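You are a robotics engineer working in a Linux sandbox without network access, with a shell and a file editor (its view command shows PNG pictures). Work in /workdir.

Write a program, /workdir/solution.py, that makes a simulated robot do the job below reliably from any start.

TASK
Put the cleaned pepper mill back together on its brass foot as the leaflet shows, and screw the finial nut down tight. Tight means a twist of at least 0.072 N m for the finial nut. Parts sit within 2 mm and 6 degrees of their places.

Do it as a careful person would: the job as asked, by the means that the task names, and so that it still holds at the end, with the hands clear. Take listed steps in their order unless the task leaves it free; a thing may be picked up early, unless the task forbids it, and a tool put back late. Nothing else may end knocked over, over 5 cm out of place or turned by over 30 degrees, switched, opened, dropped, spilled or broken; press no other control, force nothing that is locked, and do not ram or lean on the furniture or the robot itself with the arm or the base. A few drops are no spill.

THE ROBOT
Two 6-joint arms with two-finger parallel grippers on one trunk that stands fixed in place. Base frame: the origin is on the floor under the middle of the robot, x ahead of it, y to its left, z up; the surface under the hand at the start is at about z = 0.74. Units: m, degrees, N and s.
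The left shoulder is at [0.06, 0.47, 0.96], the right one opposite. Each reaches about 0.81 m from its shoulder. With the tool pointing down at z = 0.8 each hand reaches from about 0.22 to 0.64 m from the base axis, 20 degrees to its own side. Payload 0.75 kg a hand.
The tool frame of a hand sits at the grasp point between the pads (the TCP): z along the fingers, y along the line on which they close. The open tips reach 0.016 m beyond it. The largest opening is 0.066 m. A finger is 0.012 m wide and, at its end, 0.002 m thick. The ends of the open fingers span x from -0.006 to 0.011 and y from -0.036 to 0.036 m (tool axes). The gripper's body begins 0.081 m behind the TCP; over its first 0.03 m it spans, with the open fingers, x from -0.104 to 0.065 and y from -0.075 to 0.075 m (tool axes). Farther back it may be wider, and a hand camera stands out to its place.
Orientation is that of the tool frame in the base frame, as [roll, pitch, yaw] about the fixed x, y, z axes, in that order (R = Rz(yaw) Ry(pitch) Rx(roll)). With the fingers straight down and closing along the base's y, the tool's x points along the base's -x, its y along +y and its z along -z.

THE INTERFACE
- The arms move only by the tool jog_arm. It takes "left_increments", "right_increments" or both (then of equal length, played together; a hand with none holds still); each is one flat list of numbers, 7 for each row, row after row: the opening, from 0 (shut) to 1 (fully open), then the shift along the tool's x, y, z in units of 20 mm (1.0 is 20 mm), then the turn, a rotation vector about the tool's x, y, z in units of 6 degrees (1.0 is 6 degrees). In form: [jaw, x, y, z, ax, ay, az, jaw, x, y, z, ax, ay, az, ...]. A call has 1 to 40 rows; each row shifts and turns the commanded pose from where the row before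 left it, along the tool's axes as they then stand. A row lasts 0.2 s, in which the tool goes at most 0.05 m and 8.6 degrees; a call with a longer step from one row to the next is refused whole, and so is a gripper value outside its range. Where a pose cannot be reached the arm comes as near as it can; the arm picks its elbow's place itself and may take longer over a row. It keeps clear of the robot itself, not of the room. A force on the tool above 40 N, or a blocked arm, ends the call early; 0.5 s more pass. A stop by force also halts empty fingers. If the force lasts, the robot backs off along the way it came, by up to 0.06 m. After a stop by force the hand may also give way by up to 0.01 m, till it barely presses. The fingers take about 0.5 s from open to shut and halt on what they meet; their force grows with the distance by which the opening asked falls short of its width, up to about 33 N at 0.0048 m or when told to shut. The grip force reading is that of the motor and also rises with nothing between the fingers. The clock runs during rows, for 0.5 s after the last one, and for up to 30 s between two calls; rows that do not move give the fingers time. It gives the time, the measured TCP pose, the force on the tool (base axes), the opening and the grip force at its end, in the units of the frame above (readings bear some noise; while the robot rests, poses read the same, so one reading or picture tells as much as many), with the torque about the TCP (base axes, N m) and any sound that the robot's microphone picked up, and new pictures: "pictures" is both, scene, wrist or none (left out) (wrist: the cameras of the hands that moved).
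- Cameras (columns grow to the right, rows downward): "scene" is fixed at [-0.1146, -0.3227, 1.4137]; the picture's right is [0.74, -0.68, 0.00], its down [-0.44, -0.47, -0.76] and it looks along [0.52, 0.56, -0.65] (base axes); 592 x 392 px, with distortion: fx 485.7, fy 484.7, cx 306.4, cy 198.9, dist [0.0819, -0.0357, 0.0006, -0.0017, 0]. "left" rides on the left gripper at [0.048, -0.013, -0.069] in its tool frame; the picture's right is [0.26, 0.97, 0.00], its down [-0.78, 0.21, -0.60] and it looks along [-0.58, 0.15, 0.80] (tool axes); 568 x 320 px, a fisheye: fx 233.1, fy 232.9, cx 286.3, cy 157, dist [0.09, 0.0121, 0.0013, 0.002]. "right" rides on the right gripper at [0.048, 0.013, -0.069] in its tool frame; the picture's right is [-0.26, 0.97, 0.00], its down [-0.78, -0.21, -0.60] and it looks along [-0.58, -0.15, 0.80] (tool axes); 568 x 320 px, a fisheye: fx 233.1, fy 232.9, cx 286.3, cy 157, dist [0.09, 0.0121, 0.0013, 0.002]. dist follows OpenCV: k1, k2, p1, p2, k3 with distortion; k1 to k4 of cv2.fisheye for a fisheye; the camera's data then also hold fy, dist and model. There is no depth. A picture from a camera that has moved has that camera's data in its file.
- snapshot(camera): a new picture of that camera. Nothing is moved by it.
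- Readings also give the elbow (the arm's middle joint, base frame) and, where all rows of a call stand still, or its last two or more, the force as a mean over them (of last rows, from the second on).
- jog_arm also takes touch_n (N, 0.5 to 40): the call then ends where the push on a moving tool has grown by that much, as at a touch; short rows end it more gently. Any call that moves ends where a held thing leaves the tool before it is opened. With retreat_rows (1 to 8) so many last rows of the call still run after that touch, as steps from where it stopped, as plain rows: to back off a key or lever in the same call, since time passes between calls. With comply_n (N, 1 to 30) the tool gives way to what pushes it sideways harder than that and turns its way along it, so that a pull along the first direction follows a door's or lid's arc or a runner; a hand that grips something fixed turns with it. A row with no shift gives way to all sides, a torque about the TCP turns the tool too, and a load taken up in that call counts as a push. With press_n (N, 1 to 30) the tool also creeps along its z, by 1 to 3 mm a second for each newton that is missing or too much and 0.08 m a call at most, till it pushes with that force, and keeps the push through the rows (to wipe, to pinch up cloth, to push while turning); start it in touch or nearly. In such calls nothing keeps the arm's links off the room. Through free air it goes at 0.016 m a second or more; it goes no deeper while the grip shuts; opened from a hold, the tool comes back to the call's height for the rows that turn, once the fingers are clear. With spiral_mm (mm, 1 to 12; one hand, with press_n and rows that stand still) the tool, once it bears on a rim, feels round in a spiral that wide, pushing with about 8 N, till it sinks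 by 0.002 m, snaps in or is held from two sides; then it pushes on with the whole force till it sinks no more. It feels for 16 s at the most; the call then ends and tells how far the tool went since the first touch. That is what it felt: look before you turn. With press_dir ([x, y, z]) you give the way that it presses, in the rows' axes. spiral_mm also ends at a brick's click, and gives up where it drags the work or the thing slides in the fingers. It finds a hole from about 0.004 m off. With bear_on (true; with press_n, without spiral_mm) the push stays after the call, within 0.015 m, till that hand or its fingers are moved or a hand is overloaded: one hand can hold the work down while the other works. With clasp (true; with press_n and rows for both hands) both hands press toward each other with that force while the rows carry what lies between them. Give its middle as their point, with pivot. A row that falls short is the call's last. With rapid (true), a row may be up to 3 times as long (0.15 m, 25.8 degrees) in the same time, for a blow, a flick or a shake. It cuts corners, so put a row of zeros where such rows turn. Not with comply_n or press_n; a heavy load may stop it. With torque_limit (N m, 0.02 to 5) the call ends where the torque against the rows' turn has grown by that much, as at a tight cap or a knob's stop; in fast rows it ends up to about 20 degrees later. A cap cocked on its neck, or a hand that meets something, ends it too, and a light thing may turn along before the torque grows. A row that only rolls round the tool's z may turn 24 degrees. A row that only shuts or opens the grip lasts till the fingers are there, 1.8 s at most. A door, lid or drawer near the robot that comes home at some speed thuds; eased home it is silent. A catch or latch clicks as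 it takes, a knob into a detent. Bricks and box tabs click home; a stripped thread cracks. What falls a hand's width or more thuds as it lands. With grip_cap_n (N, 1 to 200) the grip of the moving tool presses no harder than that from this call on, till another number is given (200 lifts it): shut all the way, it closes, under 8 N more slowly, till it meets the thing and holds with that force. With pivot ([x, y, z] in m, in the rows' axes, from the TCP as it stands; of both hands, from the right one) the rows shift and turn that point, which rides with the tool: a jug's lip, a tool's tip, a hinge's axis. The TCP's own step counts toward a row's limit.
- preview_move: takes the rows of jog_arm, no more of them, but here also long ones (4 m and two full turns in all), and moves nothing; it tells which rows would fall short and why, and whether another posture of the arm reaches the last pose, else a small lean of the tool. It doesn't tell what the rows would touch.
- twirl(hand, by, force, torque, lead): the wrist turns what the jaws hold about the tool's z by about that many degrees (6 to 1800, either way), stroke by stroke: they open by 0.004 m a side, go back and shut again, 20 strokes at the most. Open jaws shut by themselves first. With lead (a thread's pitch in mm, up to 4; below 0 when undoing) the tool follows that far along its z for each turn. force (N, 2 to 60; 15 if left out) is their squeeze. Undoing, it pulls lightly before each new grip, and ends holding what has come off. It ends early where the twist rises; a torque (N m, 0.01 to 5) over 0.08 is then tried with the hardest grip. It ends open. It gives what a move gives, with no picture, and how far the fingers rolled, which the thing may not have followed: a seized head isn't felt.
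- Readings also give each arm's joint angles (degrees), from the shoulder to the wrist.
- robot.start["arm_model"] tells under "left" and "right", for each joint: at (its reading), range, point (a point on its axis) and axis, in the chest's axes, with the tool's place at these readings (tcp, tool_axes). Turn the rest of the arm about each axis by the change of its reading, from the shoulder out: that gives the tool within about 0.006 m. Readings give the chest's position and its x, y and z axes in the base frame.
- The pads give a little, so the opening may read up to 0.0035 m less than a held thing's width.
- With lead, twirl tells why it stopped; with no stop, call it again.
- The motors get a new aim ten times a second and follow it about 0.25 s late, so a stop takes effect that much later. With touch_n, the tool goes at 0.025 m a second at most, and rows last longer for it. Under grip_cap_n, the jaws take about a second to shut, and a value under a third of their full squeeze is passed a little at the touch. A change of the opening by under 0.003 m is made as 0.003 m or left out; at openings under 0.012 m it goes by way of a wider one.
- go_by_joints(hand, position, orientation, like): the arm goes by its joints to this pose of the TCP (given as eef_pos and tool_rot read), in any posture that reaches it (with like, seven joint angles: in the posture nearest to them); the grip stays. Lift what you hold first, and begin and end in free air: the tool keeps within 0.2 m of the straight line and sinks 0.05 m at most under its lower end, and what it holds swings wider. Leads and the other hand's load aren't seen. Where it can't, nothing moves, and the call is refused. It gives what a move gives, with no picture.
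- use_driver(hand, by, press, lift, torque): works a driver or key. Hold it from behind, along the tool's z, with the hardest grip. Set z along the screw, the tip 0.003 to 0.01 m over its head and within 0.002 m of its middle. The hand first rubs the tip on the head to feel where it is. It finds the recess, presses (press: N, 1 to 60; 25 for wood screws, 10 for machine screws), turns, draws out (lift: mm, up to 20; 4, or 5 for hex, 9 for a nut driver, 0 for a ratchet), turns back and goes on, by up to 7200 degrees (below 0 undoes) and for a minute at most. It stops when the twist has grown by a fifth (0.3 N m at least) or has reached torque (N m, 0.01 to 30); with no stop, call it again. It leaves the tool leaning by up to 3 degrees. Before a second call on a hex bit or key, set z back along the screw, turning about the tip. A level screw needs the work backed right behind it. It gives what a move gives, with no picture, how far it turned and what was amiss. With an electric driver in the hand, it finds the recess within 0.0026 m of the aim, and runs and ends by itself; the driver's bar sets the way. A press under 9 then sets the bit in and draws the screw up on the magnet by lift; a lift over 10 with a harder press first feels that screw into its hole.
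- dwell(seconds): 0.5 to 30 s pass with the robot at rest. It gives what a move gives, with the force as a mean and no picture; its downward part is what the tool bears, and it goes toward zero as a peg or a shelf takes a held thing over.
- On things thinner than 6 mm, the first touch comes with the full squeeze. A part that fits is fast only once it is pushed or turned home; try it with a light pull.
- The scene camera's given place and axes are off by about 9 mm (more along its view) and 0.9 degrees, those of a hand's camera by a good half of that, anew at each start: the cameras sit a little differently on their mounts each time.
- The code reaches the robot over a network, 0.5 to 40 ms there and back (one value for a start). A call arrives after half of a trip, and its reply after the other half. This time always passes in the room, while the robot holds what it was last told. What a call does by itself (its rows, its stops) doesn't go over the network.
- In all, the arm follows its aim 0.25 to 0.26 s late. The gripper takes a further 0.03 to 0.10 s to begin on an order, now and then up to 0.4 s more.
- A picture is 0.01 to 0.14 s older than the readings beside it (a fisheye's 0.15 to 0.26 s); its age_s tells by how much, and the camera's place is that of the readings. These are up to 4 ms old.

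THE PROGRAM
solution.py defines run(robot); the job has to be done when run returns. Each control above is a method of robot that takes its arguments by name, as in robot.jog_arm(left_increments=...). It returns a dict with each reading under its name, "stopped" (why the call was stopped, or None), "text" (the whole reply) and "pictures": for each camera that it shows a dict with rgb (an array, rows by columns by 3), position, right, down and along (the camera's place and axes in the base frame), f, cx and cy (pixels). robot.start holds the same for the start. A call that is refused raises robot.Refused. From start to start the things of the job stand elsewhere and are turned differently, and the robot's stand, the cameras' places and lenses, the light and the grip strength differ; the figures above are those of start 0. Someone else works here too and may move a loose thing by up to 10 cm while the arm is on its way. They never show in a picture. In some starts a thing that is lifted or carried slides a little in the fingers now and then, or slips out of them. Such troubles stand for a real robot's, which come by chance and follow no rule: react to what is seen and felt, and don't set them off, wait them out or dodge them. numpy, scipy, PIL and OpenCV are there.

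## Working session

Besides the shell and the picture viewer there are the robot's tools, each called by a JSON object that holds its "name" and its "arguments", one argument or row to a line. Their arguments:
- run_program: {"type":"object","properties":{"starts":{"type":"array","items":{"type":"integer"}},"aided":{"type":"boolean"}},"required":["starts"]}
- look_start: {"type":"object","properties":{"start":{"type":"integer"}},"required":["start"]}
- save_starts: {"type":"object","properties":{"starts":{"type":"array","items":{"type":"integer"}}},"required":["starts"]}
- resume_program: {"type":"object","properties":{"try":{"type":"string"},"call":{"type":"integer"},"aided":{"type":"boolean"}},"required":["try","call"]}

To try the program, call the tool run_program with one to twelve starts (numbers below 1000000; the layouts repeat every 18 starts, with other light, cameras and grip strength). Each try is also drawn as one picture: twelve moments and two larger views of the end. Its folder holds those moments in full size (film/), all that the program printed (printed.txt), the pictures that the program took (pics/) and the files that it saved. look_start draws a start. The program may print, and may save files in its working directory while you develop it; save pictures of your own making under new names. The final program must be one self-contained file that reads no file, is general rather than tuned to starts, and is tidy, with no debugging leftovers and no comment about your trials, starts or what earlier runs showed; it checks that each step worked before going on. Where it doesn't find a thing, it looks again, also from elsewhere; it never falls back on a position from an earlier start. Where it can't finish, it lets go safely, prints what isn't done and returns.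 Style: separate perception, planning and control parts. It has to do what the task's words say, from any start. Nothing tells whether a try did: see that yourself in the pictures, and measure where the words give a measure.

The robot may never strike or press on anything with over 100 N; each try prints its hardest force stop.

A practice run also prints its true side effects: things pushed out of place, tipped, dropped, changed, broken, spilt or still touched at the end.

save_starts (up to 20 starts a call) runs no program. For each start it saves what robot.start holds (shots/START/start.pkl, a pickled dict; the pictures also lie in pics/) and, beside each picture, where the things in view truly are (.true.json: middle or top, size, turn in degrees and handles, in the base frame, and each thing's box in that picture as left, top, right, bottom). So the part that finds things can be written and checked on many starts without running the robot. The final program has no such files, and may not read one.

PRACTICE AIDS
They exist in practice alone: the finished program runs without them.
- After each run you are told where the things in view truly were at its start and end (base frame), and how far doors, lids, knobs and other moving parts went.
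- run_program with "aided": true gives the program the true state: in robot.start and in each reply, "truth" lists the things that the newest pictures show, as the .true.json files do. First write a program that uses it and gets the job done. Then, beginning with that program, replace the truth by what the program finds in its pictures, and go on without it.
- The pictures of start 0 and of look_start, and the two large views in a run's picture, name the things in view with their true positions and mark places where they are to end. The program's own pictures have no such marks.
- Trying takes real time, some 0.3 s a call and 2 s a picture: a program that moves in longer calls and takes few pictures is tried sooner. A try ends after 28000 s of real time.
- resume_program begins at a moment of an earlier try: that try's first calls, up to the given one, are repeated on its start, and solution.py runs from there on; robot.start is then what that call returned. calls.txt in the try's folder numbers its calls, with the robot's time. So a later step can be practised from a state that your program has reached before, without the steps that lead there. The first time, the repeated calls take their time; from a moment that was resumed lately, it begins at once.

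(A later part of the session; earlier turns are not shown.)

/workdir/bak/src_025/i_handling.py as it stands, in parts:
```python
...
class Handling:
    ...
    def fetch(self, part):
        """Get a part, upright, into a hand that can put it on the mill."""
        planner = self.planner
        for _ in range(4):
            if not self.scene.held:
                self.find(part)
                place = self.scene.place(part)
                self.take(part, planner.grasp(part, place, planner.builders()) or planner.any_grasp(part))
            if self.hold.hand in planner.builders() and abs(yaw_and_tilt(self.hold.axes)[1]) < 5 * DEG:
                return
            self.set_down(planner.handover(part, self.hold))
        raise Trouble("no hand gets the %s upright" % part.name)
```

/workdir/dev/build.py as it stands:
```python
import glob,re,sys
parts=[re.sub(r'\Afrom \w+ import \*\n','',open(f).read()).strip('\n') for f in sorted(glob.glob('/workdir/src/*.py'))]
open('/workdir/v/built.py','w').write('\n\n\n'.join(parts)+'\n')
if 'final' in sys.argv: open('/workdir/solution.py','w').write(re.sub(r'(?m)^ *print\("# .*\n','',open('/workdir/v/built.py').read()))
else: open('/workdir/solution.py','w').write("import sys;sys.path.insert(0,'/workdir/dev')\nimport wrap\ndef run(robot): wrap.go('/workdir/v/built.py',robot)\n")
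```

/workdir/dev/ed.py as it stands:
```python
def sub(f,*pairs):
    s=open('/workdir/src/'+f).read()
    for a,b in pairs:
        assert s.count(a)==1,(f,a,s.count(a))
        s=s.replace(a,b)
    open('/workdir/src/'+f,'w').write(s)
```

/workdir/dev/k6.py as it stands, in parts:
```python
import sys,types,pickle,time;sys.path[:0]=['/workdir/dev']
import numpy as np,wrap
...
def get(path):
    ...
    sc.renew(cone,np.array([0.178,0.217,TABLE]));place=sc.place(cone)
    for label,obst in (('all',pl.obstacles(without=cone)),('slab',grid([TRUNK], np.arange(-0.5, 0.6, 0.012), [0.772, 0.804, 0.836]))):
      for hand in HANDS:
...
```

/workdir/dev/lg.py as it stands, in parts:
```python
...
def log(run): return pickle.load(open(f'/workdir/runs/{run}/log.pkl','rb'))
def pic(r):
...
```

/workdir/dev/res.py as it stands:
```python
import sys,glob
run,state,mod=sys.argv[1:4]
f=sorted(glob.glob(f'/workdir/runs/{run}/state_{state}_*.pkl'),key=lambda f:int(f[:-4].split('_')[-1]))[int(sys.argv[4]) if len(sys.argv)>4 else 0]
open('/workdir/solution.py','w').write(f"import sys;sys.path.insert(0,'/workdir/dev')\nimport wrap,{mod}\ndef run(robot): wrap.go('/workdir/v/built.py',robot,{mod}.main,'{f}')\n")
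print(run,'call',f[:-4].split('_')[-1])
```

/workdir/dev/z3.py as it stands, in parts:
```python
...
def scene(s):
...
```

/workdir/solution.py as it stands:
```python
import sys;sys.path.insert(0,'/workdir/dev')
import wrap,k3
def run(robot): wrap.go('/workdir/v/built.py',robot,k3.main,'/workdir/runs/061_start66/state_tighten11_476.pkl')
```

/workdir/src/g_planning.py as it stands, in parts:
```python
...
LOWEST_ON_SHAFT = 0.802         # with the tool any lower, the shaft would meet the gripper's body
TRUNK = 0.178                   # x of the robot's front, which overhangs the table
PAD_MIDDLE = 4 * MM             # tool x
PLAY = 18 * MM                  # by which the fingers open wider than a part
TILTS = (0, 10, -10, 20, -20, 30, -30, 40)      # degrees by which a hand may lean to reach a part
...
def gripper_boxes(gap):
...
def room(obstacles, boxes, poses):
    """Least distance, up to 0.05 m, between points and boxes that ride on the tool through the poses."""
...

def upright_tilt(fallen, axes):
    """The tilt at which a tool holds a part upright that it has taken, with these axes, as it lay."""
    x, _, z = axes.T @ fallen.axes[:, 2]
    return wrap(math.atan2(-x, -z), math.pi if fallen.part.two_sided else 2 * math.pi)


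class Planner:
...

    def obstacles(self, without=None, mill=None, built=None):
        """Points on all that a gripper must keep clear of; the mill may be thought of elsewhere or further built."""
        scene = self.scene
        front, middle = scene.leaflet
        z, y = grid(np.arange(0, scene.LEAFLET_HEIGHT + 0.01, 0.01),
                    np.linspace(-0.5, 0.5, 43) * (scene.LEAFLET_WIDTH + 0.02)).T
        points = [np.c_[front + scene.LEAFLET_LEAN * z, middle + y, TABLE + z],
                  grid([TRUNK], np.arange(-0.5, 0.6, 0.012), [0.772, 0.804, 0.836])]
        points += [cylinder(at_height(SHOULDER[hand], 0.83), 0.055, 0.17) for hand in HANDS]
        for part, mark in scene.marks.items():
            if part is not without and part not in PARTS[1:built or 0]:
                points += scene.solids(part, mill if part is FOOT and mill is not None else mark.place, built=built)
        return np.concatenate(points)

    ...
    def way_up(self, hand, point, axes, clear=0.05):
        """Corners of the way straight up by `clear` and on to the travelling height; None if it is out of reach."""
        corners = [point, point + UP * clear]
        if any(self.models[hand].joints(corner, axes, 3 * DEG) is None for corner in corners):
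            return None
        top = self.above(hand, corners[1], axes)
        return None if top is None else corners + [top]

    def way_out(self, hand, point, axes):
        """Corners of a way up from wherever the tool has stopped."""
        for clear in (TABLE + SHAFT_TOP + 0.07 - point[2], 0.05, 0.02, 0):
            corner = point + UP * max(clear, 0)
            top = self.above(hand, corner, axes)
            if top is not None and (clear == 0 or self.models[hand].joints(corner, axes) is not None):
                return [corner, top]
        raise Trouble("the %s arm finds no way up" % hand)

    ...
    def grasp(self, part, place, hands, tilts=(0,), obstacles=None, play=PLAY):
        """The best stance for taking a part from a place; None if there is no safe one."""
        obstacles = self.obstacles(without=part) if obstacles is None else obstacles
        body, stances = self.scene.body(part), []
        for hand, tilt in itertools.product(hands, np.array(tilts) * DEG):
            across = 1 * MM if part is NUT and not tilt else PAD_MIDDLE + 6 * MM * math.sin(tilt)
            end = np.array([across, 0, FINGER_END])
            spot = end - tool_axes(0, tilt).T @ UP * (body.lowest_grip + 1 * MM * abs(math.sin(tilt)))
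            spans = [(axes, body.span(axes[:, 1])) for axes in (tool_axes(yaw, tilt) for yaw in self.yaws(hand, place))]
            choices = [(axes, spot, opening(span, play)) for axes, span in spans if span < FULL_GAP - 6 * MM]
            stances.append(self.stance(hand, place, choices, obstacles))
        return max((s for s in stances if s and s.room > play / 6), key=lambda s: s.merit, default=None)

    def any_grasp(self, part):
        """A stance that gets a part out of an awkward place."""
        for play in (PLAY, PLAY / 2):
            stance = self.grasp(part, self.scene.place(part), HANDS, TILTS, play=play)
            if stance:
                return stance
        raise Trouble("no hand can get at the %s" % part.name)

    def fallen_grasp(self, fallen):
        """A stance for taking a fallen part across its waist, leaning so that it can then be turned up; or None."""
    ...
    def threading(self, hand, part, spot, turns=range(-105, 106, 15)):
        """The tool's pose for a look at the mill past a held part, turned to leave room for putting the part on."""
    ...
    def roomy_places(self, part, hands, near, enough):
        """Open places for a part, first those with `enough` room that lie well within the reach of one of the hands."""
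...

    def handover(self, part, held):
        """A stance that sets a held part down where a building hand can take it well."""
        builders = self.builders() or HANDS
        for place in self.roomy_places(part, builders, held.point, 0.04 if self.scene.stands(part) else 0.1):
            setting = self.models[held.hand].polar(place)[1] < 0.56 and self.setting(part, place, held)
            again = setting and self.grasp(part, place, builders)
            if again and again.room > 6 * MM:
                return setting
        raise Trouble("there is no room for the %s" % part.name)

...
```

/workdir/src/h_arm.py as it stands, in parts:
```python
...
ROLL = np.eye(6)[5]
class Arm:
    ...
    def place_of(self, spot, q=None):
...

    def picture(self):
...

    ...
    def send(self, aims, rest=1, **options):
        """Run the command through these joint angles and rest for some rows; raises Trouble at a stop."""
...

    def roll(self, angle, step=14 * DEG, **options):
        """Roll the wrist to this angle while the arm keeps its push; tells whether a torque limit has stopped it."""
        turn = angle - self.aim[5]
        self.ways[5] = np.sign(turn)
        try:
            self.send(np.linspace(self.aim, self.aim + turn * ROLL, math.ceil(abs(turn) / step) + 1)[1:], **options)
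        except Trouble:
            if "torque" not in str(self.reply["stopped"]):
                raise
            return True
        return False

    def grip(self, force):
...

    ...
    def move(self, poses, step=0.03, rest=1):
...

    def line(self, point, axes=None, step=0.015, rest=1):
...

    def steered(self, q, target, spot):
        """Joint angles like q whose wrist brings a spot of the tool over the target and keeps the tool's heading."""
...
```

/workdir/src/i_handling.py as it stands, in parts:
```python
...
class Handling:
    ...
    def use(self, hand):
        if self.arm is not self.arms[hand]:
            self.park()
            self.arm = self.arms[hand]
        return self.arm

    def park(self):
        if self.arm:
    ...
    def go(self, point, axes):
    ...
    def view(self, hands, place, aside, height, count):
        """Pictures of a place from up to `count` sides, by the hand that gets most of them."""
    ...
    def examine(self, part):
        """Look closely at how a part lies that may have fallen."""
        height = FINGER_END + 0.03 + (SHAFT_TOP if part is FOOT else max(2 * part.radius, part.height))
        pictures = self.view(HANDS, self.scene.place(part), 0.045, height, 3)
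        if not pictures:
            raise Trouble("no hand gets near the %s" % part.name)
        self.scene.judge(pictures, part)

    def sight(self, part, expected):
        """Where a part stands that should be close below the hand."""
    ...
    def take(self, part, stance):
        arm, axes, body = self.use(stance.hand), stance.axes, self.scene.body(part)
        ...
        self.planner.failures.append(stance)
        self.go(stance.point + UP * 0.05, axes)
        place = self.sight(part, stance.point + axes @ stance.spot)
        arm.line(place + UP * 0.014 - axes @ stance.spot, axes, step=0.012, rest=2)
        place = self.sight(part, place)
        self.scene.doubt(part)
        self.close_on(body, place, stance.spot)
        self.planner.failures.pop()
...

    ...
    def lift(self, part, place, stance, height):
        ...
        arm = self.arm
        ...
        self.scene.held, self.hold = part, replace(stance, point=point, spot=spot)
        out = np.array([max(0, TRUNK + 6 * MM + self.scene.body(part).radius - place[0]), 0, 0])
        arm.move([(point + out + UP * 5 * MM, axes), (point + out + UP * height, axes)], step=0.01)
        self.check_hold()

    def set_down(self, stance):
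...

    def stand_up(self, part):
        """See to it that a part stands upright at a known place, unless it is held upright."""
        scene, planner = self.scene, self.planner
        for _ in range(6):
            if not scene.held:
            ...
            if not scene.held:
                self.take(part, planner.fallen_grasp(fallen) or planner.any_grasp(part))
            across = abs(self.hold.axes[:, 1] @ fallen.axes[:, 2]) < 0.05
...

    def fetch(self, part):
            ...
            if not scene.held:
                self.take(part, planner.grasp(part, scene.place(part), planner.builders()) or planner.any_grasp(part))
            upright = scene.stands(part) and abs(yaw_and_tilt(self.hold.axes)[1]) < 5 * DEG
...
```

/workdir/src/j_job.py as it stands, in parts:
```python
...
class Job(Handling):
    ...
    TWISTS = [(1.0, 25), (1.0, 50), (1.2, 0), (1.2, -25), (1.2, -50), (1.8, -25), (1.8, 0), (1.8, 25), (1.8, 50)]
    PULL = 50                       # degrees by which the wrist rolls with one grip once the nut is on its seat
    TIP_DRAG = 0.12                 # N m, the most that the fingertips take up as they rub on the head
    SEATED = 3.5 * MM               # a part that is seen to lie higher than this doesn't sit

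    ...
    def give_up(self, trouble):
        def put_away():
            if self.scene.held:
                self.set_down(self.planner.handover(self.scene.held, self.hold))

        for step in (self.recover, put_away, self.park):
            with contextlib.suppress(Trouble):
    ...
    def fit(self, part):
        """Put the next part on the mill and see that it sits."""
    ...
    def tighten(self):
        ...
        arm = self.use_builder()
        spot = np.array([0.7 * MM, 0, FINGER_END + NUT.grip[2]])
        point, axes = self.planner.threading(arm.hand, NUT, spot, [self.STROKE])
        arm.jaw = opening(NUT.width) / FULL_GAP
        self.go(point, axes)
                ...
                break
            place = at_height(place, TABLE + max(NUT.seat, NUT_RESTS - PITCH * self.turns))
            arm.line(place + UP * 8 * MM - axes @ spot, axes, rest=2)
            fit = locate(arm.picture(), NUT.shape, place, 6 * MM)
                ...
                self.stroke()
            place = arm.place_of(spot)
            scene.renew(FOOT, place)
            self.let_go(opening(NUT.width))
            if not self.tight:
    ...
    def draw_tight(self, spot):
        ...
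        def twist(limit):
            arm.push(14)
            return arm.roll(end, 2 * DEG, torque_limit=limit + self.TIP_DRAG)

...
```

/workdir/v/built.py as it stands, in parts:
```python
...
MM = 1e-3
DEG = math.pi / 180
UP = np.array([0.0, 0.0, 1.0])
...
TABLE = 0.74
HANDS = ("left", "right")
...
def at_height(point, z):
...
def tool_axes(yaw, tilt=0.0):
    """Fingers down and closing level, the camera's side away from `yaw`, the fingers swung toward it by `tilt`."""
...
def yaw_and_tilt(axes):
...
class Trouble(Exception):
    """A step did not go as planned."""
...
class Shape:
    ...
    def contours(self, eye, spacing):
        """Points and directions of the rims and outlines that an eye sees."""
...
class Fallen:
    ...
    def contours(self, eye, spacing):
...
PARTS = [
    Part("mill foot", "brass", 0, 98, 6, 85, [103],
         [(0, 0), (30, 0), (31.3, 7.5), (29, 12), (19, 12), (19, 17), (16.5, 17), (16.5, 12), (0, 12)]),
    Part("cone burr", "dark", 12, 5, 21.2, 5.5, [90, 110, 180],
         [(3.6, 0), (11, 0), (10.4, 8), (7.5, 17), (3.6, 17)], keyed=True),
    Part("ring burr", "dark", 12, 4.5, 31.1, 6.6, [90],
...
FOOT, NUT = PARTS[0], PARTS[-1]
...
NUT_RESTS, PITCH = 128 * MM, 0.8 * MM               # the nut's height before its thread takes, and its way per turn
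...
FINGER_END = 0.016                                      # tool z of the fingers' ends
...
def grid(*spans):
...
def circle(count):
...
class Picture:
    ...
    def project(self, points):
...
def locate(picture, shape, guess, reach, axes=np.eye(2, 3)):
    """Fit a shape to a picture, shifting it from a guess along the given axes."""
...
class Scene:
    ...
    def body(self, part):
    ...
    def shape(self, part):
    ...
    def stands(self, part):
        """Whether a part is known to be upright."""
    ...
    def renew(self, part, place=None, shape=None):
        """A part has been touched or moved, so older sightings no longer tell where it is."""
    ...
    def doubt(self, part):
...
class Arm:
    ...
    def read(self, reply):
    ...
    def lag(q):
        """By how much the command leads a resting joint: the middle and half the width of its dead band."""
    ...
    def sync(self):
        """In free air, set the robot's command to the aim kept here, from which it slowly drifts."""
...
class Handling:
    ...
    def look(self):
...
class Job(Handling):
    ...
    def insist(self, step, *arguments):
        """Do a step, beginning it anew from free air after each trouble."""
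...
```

```bash
cd /workdir && cat > dev/k8.py <<'E'
import sys;sys.path.insert(0,'/workdir/dev')
from ed import sub
# ---- nut
sub('h_arm.py',('''    def roll(self, angle, step=14 * DEG, **options):
        """Roll the wrist to this angle while the arm keeps its push; tells whether a torque limit has stopped it."""
        turn = angle - self.aim[5]
        self.ways[5] = np.sign(turn)
        try:
            self.send(np.linspace(self.aim, self.aim + turn * ROLL, math.ceil(abs(turn) / step) + 1)[1:], **options)
''','''    def roll(self, angle, step=14 * DEG, spot=None, **options):
        """Roll the wrist to this angle while the arm keeps its push; tells whether a torque limit has stopped it.

        spot: a spot of the tool, off its axis, that is to stay where it is
        """
        turn = angle - self.aim[5]
        self.ways[5] = np.sign(turn)
        path = np.linspace(self.q, self.q + turn * ROLL, math.ceil(abs(turn) / step) + 1)[1:]
        if spot is not None:
            path = [self.steered(q, self.place_of(spot), spot) for q in path]
        try:
            self.send([self.aim + (q - self.q) for q in path], **options)
'''))
sub('j_job.py',
('''    PULL = 50                       # degrees by which the wrist rolls with one grip once the nut is on its seat
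    TIP_DRAG = 0.12                 # N m, the most that the fingertips take up as they rub on the head
''','''    PULL = 45                       # degrees by which the wrist rolls with one grip once the nut is on its seat
    TIP_DRAG = 0.09                 # N m, what the fingertips take up as they rub on the head
    # The nut's underside in tool axes: near the wrist's axis for running it down, on the pads' middle for the pulls.
    RUNNING_SPOT, PULLING_SPOT = np.array([(0.7, 0, 0), (4.5, 0, 0)]) * MM + UP * FINGER_END + NUT.grip
'''),
('''        spot = np.array([0.7 * MM, 0, FINGER_END + NUT.grip[2]])
        point, axes = self.planner.threading(arm.hand, NUT, spot, [self.STROKE])
''','''        point, axes = self.planner.threading(arm.hand, NUT, self.RUNNING_SPOT, [self.STROKE])
'''),
('''            place = at_height(place, TABLE + max(NUT.seat, NUT_RESTS - PITCH * self.turns))
''','''            spot = self.PULLING_SPOT if self.snug else self.RUNNING_SPOT
            place = at_height(place, TABLE + max(NUT.seat, NUT_RESTS - PITCH * self.turns))
'''),
('''            place = arm.place_of(spot)
            scene.renew(FOOT, place)
''','''            place = (fit.place + arm.place_of(spot)) / 2       # the mill follows the hand only in part
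            scene.renew(FOOT, place)
'''),
("arm.roll(end, 2 * DEG, torque_limit=limit + self.TIP_DRAG)","arm.roll(end, 2 * DEG, spot, torque_limit=limit + self.TIP_DRAG)"))
# ---- under the trunk
sub('g_planning.py',
('''TRUNK = 0.178                   # x of the robot's front, which overhangs the table
''','''TRUNK = 0.178                   # x of the robot's front, which overhangs the table
TRUNK_LEVELS = 0.772, 0.804, 0.836
'''),
('''def upright_tilt(fallen, axes):''','''def retreat(point, axes):
    """The direction in which a tool leaves a pose: up, or back along its fingers if they point in under the trunk."""
    x, _, z = point + axes[:, 2] * FINGER_END
    return -axes[:, 2] if x < TRUNK + 0.02 and z < TRUNK_LEVELS[0] and axes[0, 2] < -0.5 else UP


def upright_tilt(fallen, axes):'''),
('def obstacles(self, without=None, mill=None, built=None):','def obstacles(self, without=None, mill=None, built=None, trunk=TRUNK):'),
('grid([TRUNK], np.arange(-0.5, 0.6, 0.012), [0.772, 0.804, 0.836])','grid([trunk], np.arange(-0.5, 0.6, 0.012), TRUNK_LEVELS)'),
('''        """Corners of the way straight up by `clear` and on to the travelling height; None if it is out of reach."""
        corners = [point, point + UP * clear]
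''','''        """Corners of the way back by `clear` and on to the travelling height; None if it is out of reach."""
        corners = [point, point + retreat(point, axes) * clear]
'''),
('''        """Corners of a way up from wherever the tool has stopped."""
''','''        """Corners of a way up from wherever the tool has stopped."""
        if retreat(point, axes) is not UP:
            point = point + retreat(point, axes) * 0.05
            return [point, *self.way_out(hand, point, axes)]
'''),
('''        """A stance that gets a part out of an awkward place."""
        for play in (PLAY, PLAY / 2):
            stance = self.grasp(part, self.scene.place(part), HANDS, TILTS, play=play)
''','''        """A stance that gets a part out of an awkward place; at need, the robot's own guard keeps it off the trunk."""
        for (trunk, tilts), play in itertools.product([(TRUNK, TILTS), (TRUNK - 0.014, [50])], [PLAY, PLAY / 2]):
            stance = self.grasp(part, self.scene.place(part), HANDS, tilts, self.obstacles(part, trunk=trunk), play)
'''))
sub('i_handling.py',
('''        self.go(stance.point + UP * 0.05, axes)
        place = self.sight(part, stance.point + axes @ stance.spot)
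        arm.line(place + UP * 0.014 - axes @ stance.spot, axes, step=0.012, rest=2)
        place = self.sight(part, place)
        self.scene.doubt(part)
''','''        back = retreat(stance.point, axes)
        self.go(stance.point + back * 0.05, axes)
        place = self.sight(part, stance.point + axes @ stance.spot)
        arm.line(place + back * 0.014 - axes @ stance.spot, axes, step=0.012, rest=2)
        place = self.sight(part, place)
        self.scene.doubt(part)
        if back is not UP:
            arm.line(place + UP * 2 * MM - axes @ stance.spot, axes, step=0.004)
'''),
('''        out = np.array([max(0, TRUNK + 6 * MM + self.scene.body(part).radius - place[0]), 0, 0])
        arm.move([(point + out + UP * 5 * MM, axes), (point + out + UP * height, axes)], step=0.01)
''','''        out = np.array([max(0, TRUNK + 6 * MM + body.radius - place[0]), 0, 0])
        rise = max(5 * MM, min(out[0] / 2, TRUNK_LEVELS[0] - TABLE - body.height))
        arm.move([(point + out + UP * rise, axes), (point + out + UP * height, axes)], step=0.01)
'''),
('''        arm = self.arm
        point, axes = arm.pose
        spot = axes.T @ (locate(arm.picture(), self.scene.body(part).shape, place, 3 * MM).place - point)
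''','''        arm, body = self.arm, self.scene.body(part)
        point, axes = arm.pose
        spot = axes.T @ (locate(arm.picture(), body.shape, place, 3 * MM).place - point)
'''))
E
python dev/k8.py && python dev/build.py && cat > dev/k9.py <<'E'
from k6 import *
import glob
G,job=get(glob.glob('/workdir/runs/061_start65/state_fit1_*')[0]);globals().update({k:v for k,v in G.items() if k!='__name__'})
sc,pl=job.scene,job.planner;cone=PARTS[1]
for x in (0.2,0.195,0.19,0.185,0.18,0.175,0.171,0.167,0.163):
    sc.renew(cone,np.array([x,0.217,TABLE]));t=time.time()
    try:
        s=pl.any_grasp(cone);print(x,s.hand,np.degrees(yaw_and_tilt(s.axes)),'room %.1f gap %.0f'%(s.room*1e3,s.gap*1e3),retreat(s.point,s.axes),'%.1fs'%(time.time()-t),end=' ')
        h=pl.handover(cone,s);print('->',h.point,np.degrees(yaw_and_tilt(h.axes)),'%.1fs'%(time.time()-t))
    except Trouble as e: print(x,e)
E
python dev/k9.py; ls runs/061_start65/state_fit1_*; sed -n 44,62p runs/060_start65/calls.txt
```

```text
0.2 no hand can get at the cone burr
0.195 no hand can get at the cone burr
0.19 no hand can get at the cone burr
0.185 no hand can get at the cone burr
0.18 no hand can get at the cone burr
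0.175 no hand can get at the cone burr
0.171 left [-171.311   50.   ] room 2.9 gap 30 [0.757 0.116 0.643] 0.3s -> [0.235 0.165 0.763] [-136.26   50.  ] 0.4s
0.167 no hand can get at the cone burr
0.163 left [ 7.152 30.   ] room 1.5 gap 30 [0. 0. 1.] 0.3s -> [0.232 0.161 0.763] [-151.26   30.  ] 0.4s
runs/061_start65/state_fit1_46.pkl
44 52.8 s jog_arm
45 52.8 s snapshot
46 56.7 s jog_arm
47 66.8 s jog_arm
48 67.5 s go_by_joints
49 69.4 s jog_arm
50 69.4 s snapshot
51 70.5 s jog_arm
52 71.6 s jog_arm
53 75.3 s jog_arm
54 76.1 s go_by_joints
55 76.1 s snapshot
56 77.4 s jog_arm
57 78.5 s jog_arm
58 79.5 s jog_arm
59 80.2 s go_by_joints
60 80.2 s snapshot
61 81.5 s jog_arm
62 82.4 s jog_arm
```

```bash
cd /workdir && cat > dev/k8b.py <<'E'
import sys;sys.path.insert(0,'/workdir/dev')
from ed import sub
sub('g_planning.py',
('''                  grid([trunk], np.arange(-0.5, 0.6, 0.012), TRUNK_LEVELS)]
''','''                  grid([trunk], np.arange(-0.5, 0.6, 0.012), TRUNK_LEVELS),
                  grid(trunk - np.array([0.03, 0.06, 0.09]), np.arange(-0.5, 0.6, 0.03), TRUNK_LEVELS[-1:])]
'''),
('''    def any_grasp(self, part):
        """A stance that gets a part out of an awkward place; at need, the robot's own guard keeps it off the trunk."""
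        for (trunk, tilts), play in itertools.product([(TRUNK, TILTS), (TRUNK - 0.014, [50])], [PLAY, PLAY / 2]):
            stance = self.grasp(part, self.scene.place(part), HANDS, tilts, self.obstacles(part, trunk=trunk), play)
            if stance:
                return stance
        raise Trouble("no hand can get at the %s" % part.name)
''','''    def any_grasp(self, part, built=None):
        """A stance that gets a part out of an awkward place, or None; the last resort reaches in under the trunk."""
        for (trunk, tilts), play in itertools.product([(TRUNK, TILTS), (TRUNK - 0.014, [50])], [PLAY, PLAY / 2]):
            obstacles = self.obstacles(without=part, built=built, trunk=trunk)
            stance = self.grasp(part, self.scene.place(part), HANDS, tilts, obstacles, play)
            if stance:
                return stance
        return None

    def hindrance(self, part):
        """The loose part that is most in the way of taking a part, and a stance for taking it away."""
        scene, wanted = self.scene, self.any_grasp(part, built=len(PARTS))
        solids = {other: scene.solids(other, scene.place(other))[0] for other in scene.marks.keys() - {part, FOOT}}
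        if wanted and solids:
            boxes, poses = gripper_boxes(wanted.gap), [(wanted.point, wanted.axes)]
            other = min(solids, key=lambda other: room(solids[other], boxes, poses))
            stance = self.any_grasp(other)
            if stance:
                return other, stance
        raise Trouble("no hand can get at the %s" % part.name)
'''),
('''    def handover(self, part, held):
        """A stance that sets a held part down where a building hand can take it well."""
        builders = self.builders() or HANDS
        for place in self.roomy_places(part, builders, held.point, 0.04 if self.scene.stands(part) else 0.1):
''','''    def handover(self, part, held, aside=False):
        """A stance that sets a held part down where a building hand can take it well; aside: far from the others."""
        builders, enough = self.builders() or HANDS, 0.1 if aside or not self.scene.stands(part) else 0.04
        for place in self.roomy_places(part, builders, held.point, enough):
'''))
sub('i_handling.py',
('''    def stand_up(self, part):
        """See to it that a part stands upright at a known place, unless it is held upright."""
        scene, planner = self.scene, self.planner
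''','''    def set_aside(self):
        if self.scene.held:
            self.set_down(self.planner.handover(self.scene.held, self.hold, aside=True))

    def get_at(self, part):
        """A stance for taking a part from an awkward place; other parts that are in the way are set aside."""
        for _ in range(4):
            stance = self.planner.any_grasp(part)
            if stance:
                return stance
            self.take(*self.planner.hindrance(part))
            self.set_aside()
        raise Trouble("other parts hem the %s in" % part.name)

    def stand_up(self, part):
        """See to it that a part stands upright at a known place, unless it is held upright."""
        scene, planner = self.scene, self.planner
        if scene.held is not part:
            self.set_aside()
'''),
("planner.fallen_grasp(fallen) or planner.any_grasp(part))","planner.fallen_grasp(fallen) or self.get_at(part))"),
("planner.builders()) or planner.any_grasp(part))","planner.builders()) or self.get_at(part))"))
sub('j_job.py',('''        def put_away():
            if self.scene.held:
                self.set_down(self.planner.handover(self.scene.held, self.hold))

        for step in (self.recover, put_away, self.park):''','''        for step in (self.recover, self.set_aside, self.park):'''))
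E
python dev/k8b.py && python dev/build.py && cat > dev/k9.py <<'E'
from k6 import *
import glob
G,job=get(glob.glob('/workdir/runs/061_start65/state_fit1_*')[0]);globals().update({k:v for k,v in G.items() if k!='__name__'})
sc,pl=job.scene,job.planner;cone=PARTS[1]
def show(s): return '%s %s room %.1f gap %.0f %s'%(s.hand,np.degrees(yaw_and_tilt(s.axes)).round(),s.room*1e3,s.gap*1e3,retreat(s.point,s.axes).round(1))
for x in (0.21,0.2,0.195,0.19,0.185,0.18,0.175,0.171,0.167,0.163,0.15,0.13):
    sc.renew(cone,np.array([x,0.217,TABLE]));t=time.time();keep=dict(sc.marks);print(x,end=' ')
    try:
        for _ in range(4):
            s=pl.any_grasp(cone)
            if s: print(show(s),'->',pl.handover(cone,s).point[:2],end=' ');break
            o,so=pl.hindrance(cone);del sc.marks[o];h=pl.handover(o,so,True);sc.renew(o,h.point+h.axes@h.spot);print('[move',o.name,sc.place(o)[:2],']',end=' ')
    except Trouble as e: print(e,end=' ')
    print('%.1fs'%(time.time()-t));sc.marks=keep
E
python dev/k9.py
```

```text
0.21 no hand can get at the cone burr 1.1s
0.2 [move drive plate [0.37 0.44] ] left [179.  30.] room 7.9 gap 39 [0. 0. 1.] -> [0.232 0.22 ] 1.3s
0.195 [move drive plate [0.37 0.44] ] left [178.  40.] room 8.0 gap 39 [ 0.6 -0.   0.8] -> [0.234 0.218] 1.3s
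0.19 [move drive plate [0.37 0.44] ] left [177.  40.] room 4.5 gap 39 [ 0.6 -0.   0.8] -> [0.234 0.218] 1.2s
0.185 [move drive plate [0.37 0.44] ] left [176.  50.] room 8.2 gap 39 [ 0.8 -0.   0.6] -> [0.253 0.214] 1.6s
0.18 [move drive plate [0.37 0.44] ] left [175.  50.] room 8.2 gap 39 [ 0.8 -0.1  0.6] -> [0.253 0.214] 1.6s
0.175 [move drive plate [0.37 0.44] ] left [174.  50.] room 6.7 gap 39 [ 0.8 -0.1  0.6] -> [0.253 0.214] 1.5s
0.171 left [-171.   50.] room 2.9 gap 30 [0.8 0.1 0.6] -> [0.235 0.165] 0.5s
0.167 no hand can get at the cone burr 0.7s
0.163 no hand can get at the cone burr 0.7s
0.15 no hand can get at the cone burr 0.6s
0.13 no hand can get at the cone burr 0.6s
```

```bash
cd /workdir && cat > dev/k10.py <<'E'
import numpy as np
def main(G,job):
    arm=job.arm=job.arms['left'];robot=arm.robot;robot.n=55
    arm.read(robot.start);arm.aim=arm.q+arm.lag(arm.q)[0];arm.ways=np.zeros(6);arm.sync();job.look()
    cone=G['PARTS'][1];print(job.scene.marks.get(cone))
    job.TRIES=3
    job.insist(job.fetch,cone);print('fetched',job.scene.held.name,job.hold.hand)
E
python dev/res.py 061_start65 fit1 k10
```

```text
061_start65 call 46
```

{"name": "resume_program", "arguments": {
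  "try": "060_start65",
  "call": 55,
  "aided": true
}}

```text
start 65: the program ran to its end; ended at 103 s after 24 calls; force stops 0; side effects: none; picture: runs/064_start65/film.png
truly, at the start (base frame, m): mill foot middle [0.292, 0.012, 0.807], turned -49.0 degrees; cone burr middle [0.236, 0.173, 0.749], turned 69.0 degrees; ring burr middle [0.276, 0.095, 0.747], turned -86.0 degrees; spring middle [0.418, 0.132, 0.748], turned -10.0 degrees; shaft guide middle [0.337, 0.162, 0.744], turned -101.0 degrees; tall barrel middle [0.251, 0.323, 0.764], turned 82.0 degrees; brass band middle [0.297, -0.148, 0.746], turned 12.0 degrees; short barrel middle [0.395, -0.065, 0.754], turned 131.0 degrees; drive plate middle [0.222, 0.247, 0.746], turned 171.0 degrees; mill head middle [0.339, 0.285, 0.756], turned 63.0 degrees; finial nut middle [0.433, 0.31, 0.75], turned 32.0 degrees; pepper mill leaflet middle [0.574, 0.14, 0.873], turned -90.0 degrees
truly, at the end (base frame, m): mill foot middle [0.292, 0.012, 0.807], turned -49.0 degrees; cone burr middle [0.178, 0.217, 0.749], turned 70.0 degrees; ring burr middle [0.276, 0.095, 0.747], turned -86.0 degrees; spring middle [0.418, 0.132, 0.748], turned -10.0 degrees; shaft guide middle [0.337, 0.162, 0.744], turned -101.0 degrees; tall barrel middle [0.251, 0.323, 0.764], turned 82.0 degrees; brass band middle [0.297, -0.148, 0.746], turned 12.0 degrees; short barrel middle [0.395, -0.065, 0.754], turned 131.0 degrees; drive plate middle [0.222, 0.247, 0.746], turned 171.0 degrees; mill head middle [0.339, 0.285, 0.756], turned 63.0 degrees; finial nut middle [0.433, 0.31, 0.75], turned 32.0 degrees; blue napkin middle [0.3, -0.411, 0.759], its own corners [[0.216, -0.414, 0.75], [0.294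, -0.519, 0.742], [0.342, -0.312, 0.76], [0.269, -0.293, 0.743]], 21% lying open; pepper mill leaflet middle [0.574, 0.14, 0.873], turned -90.0 degrees
Mark(place=array([0.2, 0.2, 0.7]))
81 Trying again, since the cone burr is not where it was.
97 Trying again, since no hand gets near the cone burr.
ENDED Trouble('no hand gets near the cone burr') [('fetch', 1769), ('stand_up', 1755), ('g', 59), ('examine', 1652)]
calls 79
```

```bash
cd /workdir && cat runs/064_start65/trace.txt; python - <<'E'
import sys;sys.path.insert(0,'/workdir/dev')
from ed import sub
sub('i_handling.py',('''        pictures = self.view(HANDS, self.scene.place(part), 0.045, height, 3)
''','''        place = self.scene.place(part)
        pictures = self.view(HANDS, place, 0.045, height, 3) or self.view(HANDS, place, 0.07, height, 3)
'''))
E
python dev/build.py; python dev/res.py 061_start65 fit1 k10
```

```text
77 # take cone burr left yaw 180 tilt 0 room 17 at [23. 17.]
81 Trying again, since the cone burr is not where it was.
97 # examine cone burr
97 Trying again, since no hand gets near the cone burr.
104 # examine cone burr
061_start65 call 46
```

{"name": "resume_program", "arguments": {
  "try": "060_start65",
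  "call": 55,
  "aided": true
}}

```text
start 65: the program ran to its end; ended at 132 s after 43 calls; force stops 0; side effects: none; picture: runs/065_start65/film.png
truly, at the start (base frame, m): mill foot middle [0.292, 0.012, 0.807], turned -49.0 degrees; cone burr middle [0.236, 0.173, 0.749], turned 69.0 degrees; ring burr middle [0.276, 0.095, 0.747], turned -86.0 degrees; spring middle [0.418, 0.132, 0.748], turned -10.0 degrees; shaft guide middle [0.337, 0.162, 0.744], turned -101.0 degrees; tall barrel middle [0.251, 0.323, 0.764], turned 82.0 degrees; brass band middle [0.297, -0.148, 0.746], turned 12.0 degrees; short barrel middle [0.395, -0.065, 0.754], turned 131.0 degrees; drive plate middle [0.222, 0.247, 0.746], turned 171.0 degrees; mill head middle [0.339, 0.285, 0.756], turned 63.0 degrees; finial nut middle [0.433, 0.31, 0.75], turned 32.0 degrees; pepper mill leaflet middle [0.574, 0.14, 0.873], turned -90.0 degrees
truly, at the end (base frame, m): mill foot middle [0.292, 0.012, 0.807], turned -49.0 degrees; cone burr middle [0.162, 0.215, 0.749], turned 59.0 degrees; ring burr middle [0.276, 0.095, 0.747], turned -86.0 degrees; spring middle [0.418, 0.132, 0.748], turned -10.0 degrees; shaft guide middle [0.337, 0.162, 0.744], turned -101.0 degrees; tall barrel middle [0.251, 0.323, 0.764], turned 82.0 degrees; brass band middle [0.297, -0.148, 0.746], turned 12.0 degrees; short barrel middle [0.395, -0.065, 0.754], turned 131.0 degrees; drive plate middle [0.222, 0.247, 0.746], turned 171.0 degrees; mill head middle [0.339, 0.285, 0.756], turned 63.0 degrees; blue napkin middle [0.3, -0.411, 0.759], its own corners [[0.216, -0.414, 0.75], [0.294, -0.519, 0.742], [0.342, -0.312, 0.76], [0.269, -0.293, 0.743]], 21% lying open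; pepper mill leaflet middle [0.574, 0.14, 0.873], turned -90.0 degrees
Mark(place=array([0.2, 0.2, 0.7]))
81 Trying again, since the cone burr is not where it was.
119 Trying again, since the fingers have missed the cone burr.
ENDED Trouble('no hand can get at the cone burr') [('fetch', 1770), ('stand_up', 1761), ('get_at', 1743), ('hindrance', 1149)]
calls 98
```

```bash
cd /workdir && cat runs/065_start65/trace.txt; cat > dev/k11.py <<'E'
from lg import *
run=sys.argv[1];L=log(run);ims=[];on=False
for e in L:
    if e['t']<float(sys.argv[2]): continue
    if e['k']=='move':
        p,R=e['pose'];print('%.0f %3d %-32s'%(e['t'],e['n'],e['w'][-32:]),'tip',(p+R@[0.0086,0,0.016])*1e3,np.degrees(yaw_and_tilt(R)),'gap %.1f'%(e['gap']*1e3),e['f'])
    else:
        m=e['marks'].get('cone burr');print('   pic',e['w'][-30:],m if m is None else m*1e3,e['truth'].get('cone burr',{}).get('centre'),e['fallen'])
        p=pic(e);im=cv2.resize(p.rgb[...,::-1],None,fx=1.3,fy=1.3)
        if m is not None:
            for u in p.project(PARTS[1].shape.contours(p.eye-m,0.0025)[0]+m): cv2.circle(im,tuple(((u+.5)*1.3-.5).round().astype(int).tolist()),1,(0,0,255),-1)
        ims.append(im)
ims=ims[-6:];ims+=[ims[0]*0]*(len(ims)%2)
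cv2.imwrite('v/s65.png',np.vstack([np.hstack(ims[i:i+2]) for i in range(0,len(ims),2)]))
E
python dev/k11.py 065_start65 97
```

```text
77 # take cone burr left yaw 180 tilt 0 room 17 at [23. 17.]
81 Trying again, since the cone burr is not where it was.
97 # examine cone burr
103 # take cone burr left yaw -171 tilt 50 room 3 at [18. 22.]
119 Trying again, since the fingers have missed the cone burr.
127 # examine cone burr
97  73 fetch/stand_up/find/search/view  tip [257.24 267.3  831.61] [-160.77    0.06] gap 65.8 [-1.0, -2.3, 2.4]
   pic stand_up/find/search/view/look None [0.178, 0.217, 0.749] {}
100  75 fetch/stand_up/examine/view      tip [251.12 221.76 944.08] [-176.18   -0.22] gap 65.8 [-3.9, 6.8, -2.8]
103  77 fetch/stand_up/examine/view      tip [248.65 222.66 791.98] [-176.34   -0.18] gap 65.8 [1.6, -1.1, 3.5]
   pic tch/stand_up/examine/view/look [171.42 217.04 740.  ] [0.178, 0.217, 0.749] {}
108  79 fetch/take                       tip [209.55 221.85 941.3 ] [-171.59   49.8 ] gap 29.8 [-7.8, 4.9, -0.9]
110  81 fetch/take                       tip [209.12 224.49 775.98] [-171.51   49.87] gap 29.8 [-5.3, 4.7, 3.9]
   pic fetch/take/sight/look [171.42 216.29 740.  ] [0.178, 0.217, 0.749] {}
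112  83 fetch/take/line                  tip [185.13 219.22 753.03] [-171.37   49.71] gap 29.8 [1.8, -0.8, 3.1]
   pic fetch/take/sight/look [174.08 217.12 740.  ] [0.178, 0.217, 0.749] {}
114  85 fetch/take/line                  tip [176.41 216.31 746.3 ] [-171.23   49.68] gap 29.8 [2.8, -0.2, 3.1]
115  86 fetch/take/close_on/trim         tip [174.43 216.65 747.42] [-171.18   50.17] gap 29.8 [1.1, 0.0, 2.0]
116  87 fetch/take/close_on/sink         tip [175.18 215.94 748.68] [-171.04   49.98] gap 29.8 [6.1, -4.0, -6.5]
117  88 fetch/take/close_on/sink         tip [174.48 216.53 745.18] [-170.92   50.06] gap 29.8 [-0.6, 2.9, 3.6]
119  89 fetch/take/close_on/grip         tip [174.4  216.19 745.18] [-170.97   50.06] gap 0.2 [0.0, 2.0, 2.8]
120  90 recover/relax                    tip [174.71 216.11 744.76] [-170.97   49.96] gap 0.2 [1.2, 0.0, 0.6]
121  91 recover/open                     tip [175.23 216.15 744.5 ] [-170.97   49.77] gap 32.2 [0.1, -0.1, 1.6]
126  92 recover                          tip [213.49 223.53 943.37] [-171.11   49.29] gap 32.2 [-0.5, 0.8, -6.2]
   pic recover/look [174.1  217.03 740.  ] [0.162, 0.215, 0.749] {}
129  95 fetch/stand_up/examine/view      tip [252.63 222.76 946.09] [-175.61   -0.32] gap 66.0 [6.5, -6.5, 0.6]
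132  97 fetch/stand_up/examine/view      tip [253.84 221.16 791.5 ] [-175.85   -0.19] gap 66.0 [1.4, -2.0, 3.0]
   pic tch/stand_up/examine/view/look [174.14 217.01 740.  ] [0.162, 0.215, 0.749] {}
```

View /workdir/v/s65.png

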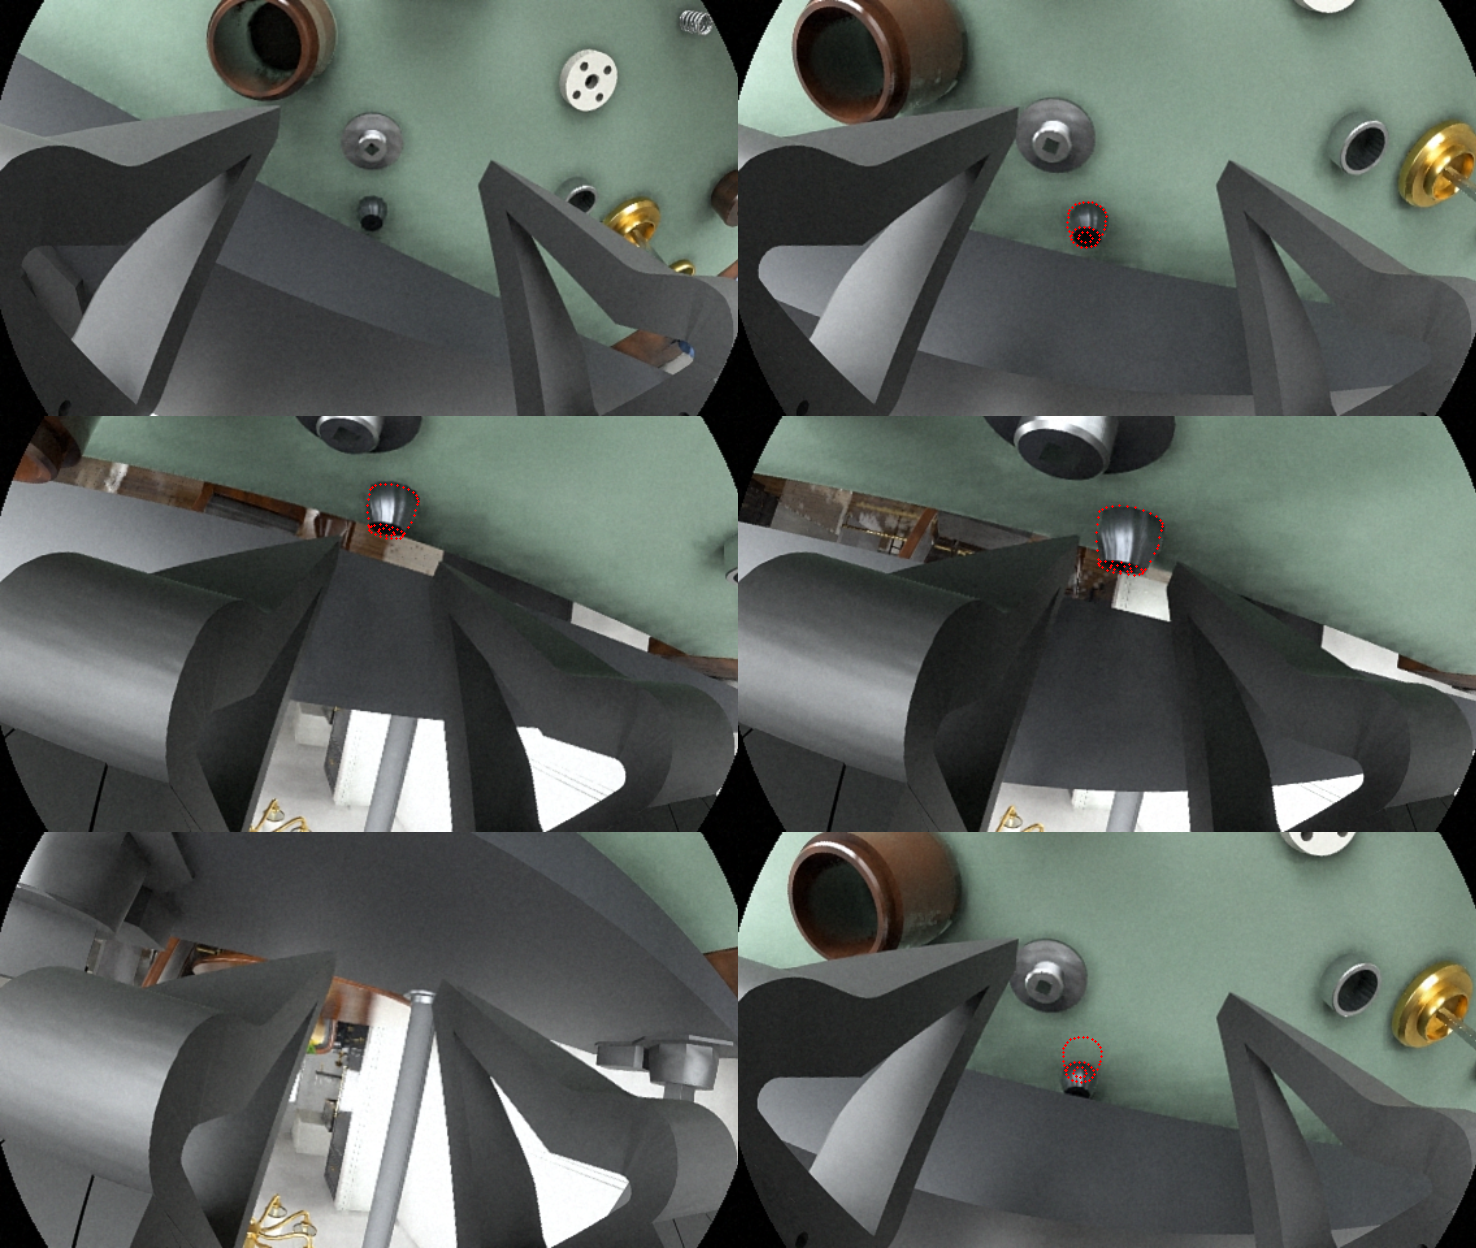

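```bash
cd /workdir && python - <<'E'
import sys;sys.path.insert(0,'/workdir/dev')
from ed import sub
sub('g_planning.py',('''            spot = end - tool_axes(0, tilt).T @ UP * (body.lowest_grip + 1 * MM * abs(math.sin(tilt)))
''','''            past = 5 * MM * max(0, tilt / DEG - 30) / 20        # or the part would spring out of the fingers' corners
            spot = end - tool_axes(0, tilt).T @ [past, 0, body.lowest_grip + 1 * MM * abs(math.sin(tilt))]
'''),("(TRUNK - 0.014, [50])","(TRUNK - 0.02, [50])"))
E
python dev/build.py; python dev/k9.py; python dev/res.py 061_start65 fit1 k10
```

```text
0.21 no hand can get at the cone burr 0.9s
0.2 [move drive plate [0.37 0.44] ] left [179.  30.] room 7.9 gap 39 [0. 0. 1.] -> [0.232 0.22 ] 1.2s
0.195 [move drive plate [0.37 0.44] ] left [178.  40.] room 6.4 gap 39 [ 0.6 -0.   0.8] -> [0.232 0.219] 1.1s
0.19 [move drive plate [0.37 0.44] ] left [177.  40.] room 2.9 gap 30 [ 0.6 -0.   0.8] -> [0.232 0.219] 1.4s
0.185 left [-154.   50.] room 1.6 gap 30 [0.7 0.3 0.6] -> [0.231 0.161] 0.5s
0.18 left [-155.   50.] room 2.5 gap 30 [0.7 0.3 0.6] -> [0.231 0.161] 0.5s
0.175 left [-171.   50.] room 2.2 gap 30 [0.8 0.1 0.6] -> [0.231 0.161] 0.5s
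0.171 left [-171.   50.] room 2.6 gap 30 [0.8 0.1 0.6] -> [0.231 0.161] 0.5s
0.167 left [173.  50.] room 2.2 gap 30 [ 0.8 -0.1  0.6] -> [0.231 0.161] 0.5s
0.163 no hand can get at the cone burr 0.7s
0.15 no hand can get at the cone burr 0.7s
0.13 no hand can get at the cone burr 0.6s
061_start65 call 46
```

{"name": "resume_program", "arguments": {
  "try": "060_start65",
  "call": 55,
  "aided": true
}}

```text
start 65: the program ran to its end; ended at 177 s after 69 calls; force stops 0; side effects: none; picture: runs/066_start65/film.png
truly, at the start (base frame, m): mill foot middle [0.292, 0.012, 0.807], turned -49.0 degrees; cone burr middle [0.236, 0.173, 0.749], turned 69.0 degrees; ring burr middle [0.276, 0.095, 0.747], turned -86.0 degrees; spring middle [0.418, 0.132, 0.748], turned -10.0 degrees; shaft guide middle [0.337, 0.162, 0.744], turned -101.0 degrees; tall barrel middle [0.251, 0.323, 0.764], turned 82.0 degrees; brass band middle [0.297, -0.148, 0.746], turned 12.0 degrees; short barrel middle [0.395, -0.065, 0.754], turned 131.0 degrees; drive plate middle [0.222, 0.247, 0.746], turned 171.0 degrees; mill head middle [0.339, 0.285, 0.756], turned 63.0 degrees; finial nut middle [0.433, 0.31, 0.75], turned 32.0 degrees; pepper mill leaflet middle [0.574, 0.14, 0.873], turned -90.0 degrees
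truly, at the end (base frame, m): mill foot middle [0.292, 0.012, 0.807], turned -49.0 degrees; cone burr middle [0.178, 0.217, 0.749], turned 70.0 degrees; ring burr middle [0.276, 0.095, 0.747], turned -86.0 degrees; spring middle [0.418, 0.132, 0.748], turned -10.0 degrees; tall barrel middle [0.251, 0.323, 0.764], turned 82.0 degrees; brass band middle [0.297, -0.148, 0.746], turned 12.0 degrees; short barrel middle [0.395, -0.065, 0.754], turned 131.0 degrees; drive plate middle [0.378, 0.437, 0.746], turned -170.0 degrees; mill head middle [0.339, 0.285, 0.756], turned 63.0 degrees; blue napkin middle [0.3, -0.411, 0.759], its own corners [[0.216, -0.414, 0.75], [0.294, -0.519, 0.742], [0.342, -0.312, 0.76], [0.269, -0.293, 0.743]], 21% lying open; pepper mill leaflet middle [0.574, 0.14, 0.873], turned -90.0 degrees
Mark(place=array([0.2, 0.2, 0.7]))
81 Trying again, since the cone burr is not where it was.
  ! 113 fetch/take/line ["left hand out of reach, approached as far as the arm can: row 4 (row 4: the arm would meet the robot's body; s"]
113 Trying again, since the left arm stopped: out of reach.
  ! 177 fetch/take/close_on/trim ["left hand out of reach, approached as far as the arm can: row 1 (row 1: the arm would meet the robot's body; s"]
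ENDED Trouble('the left arm stopped: out of reach') [('trim', 1498), ('follow', 1415), ('_send', 29), ('send', 1398)]
calls 124
```

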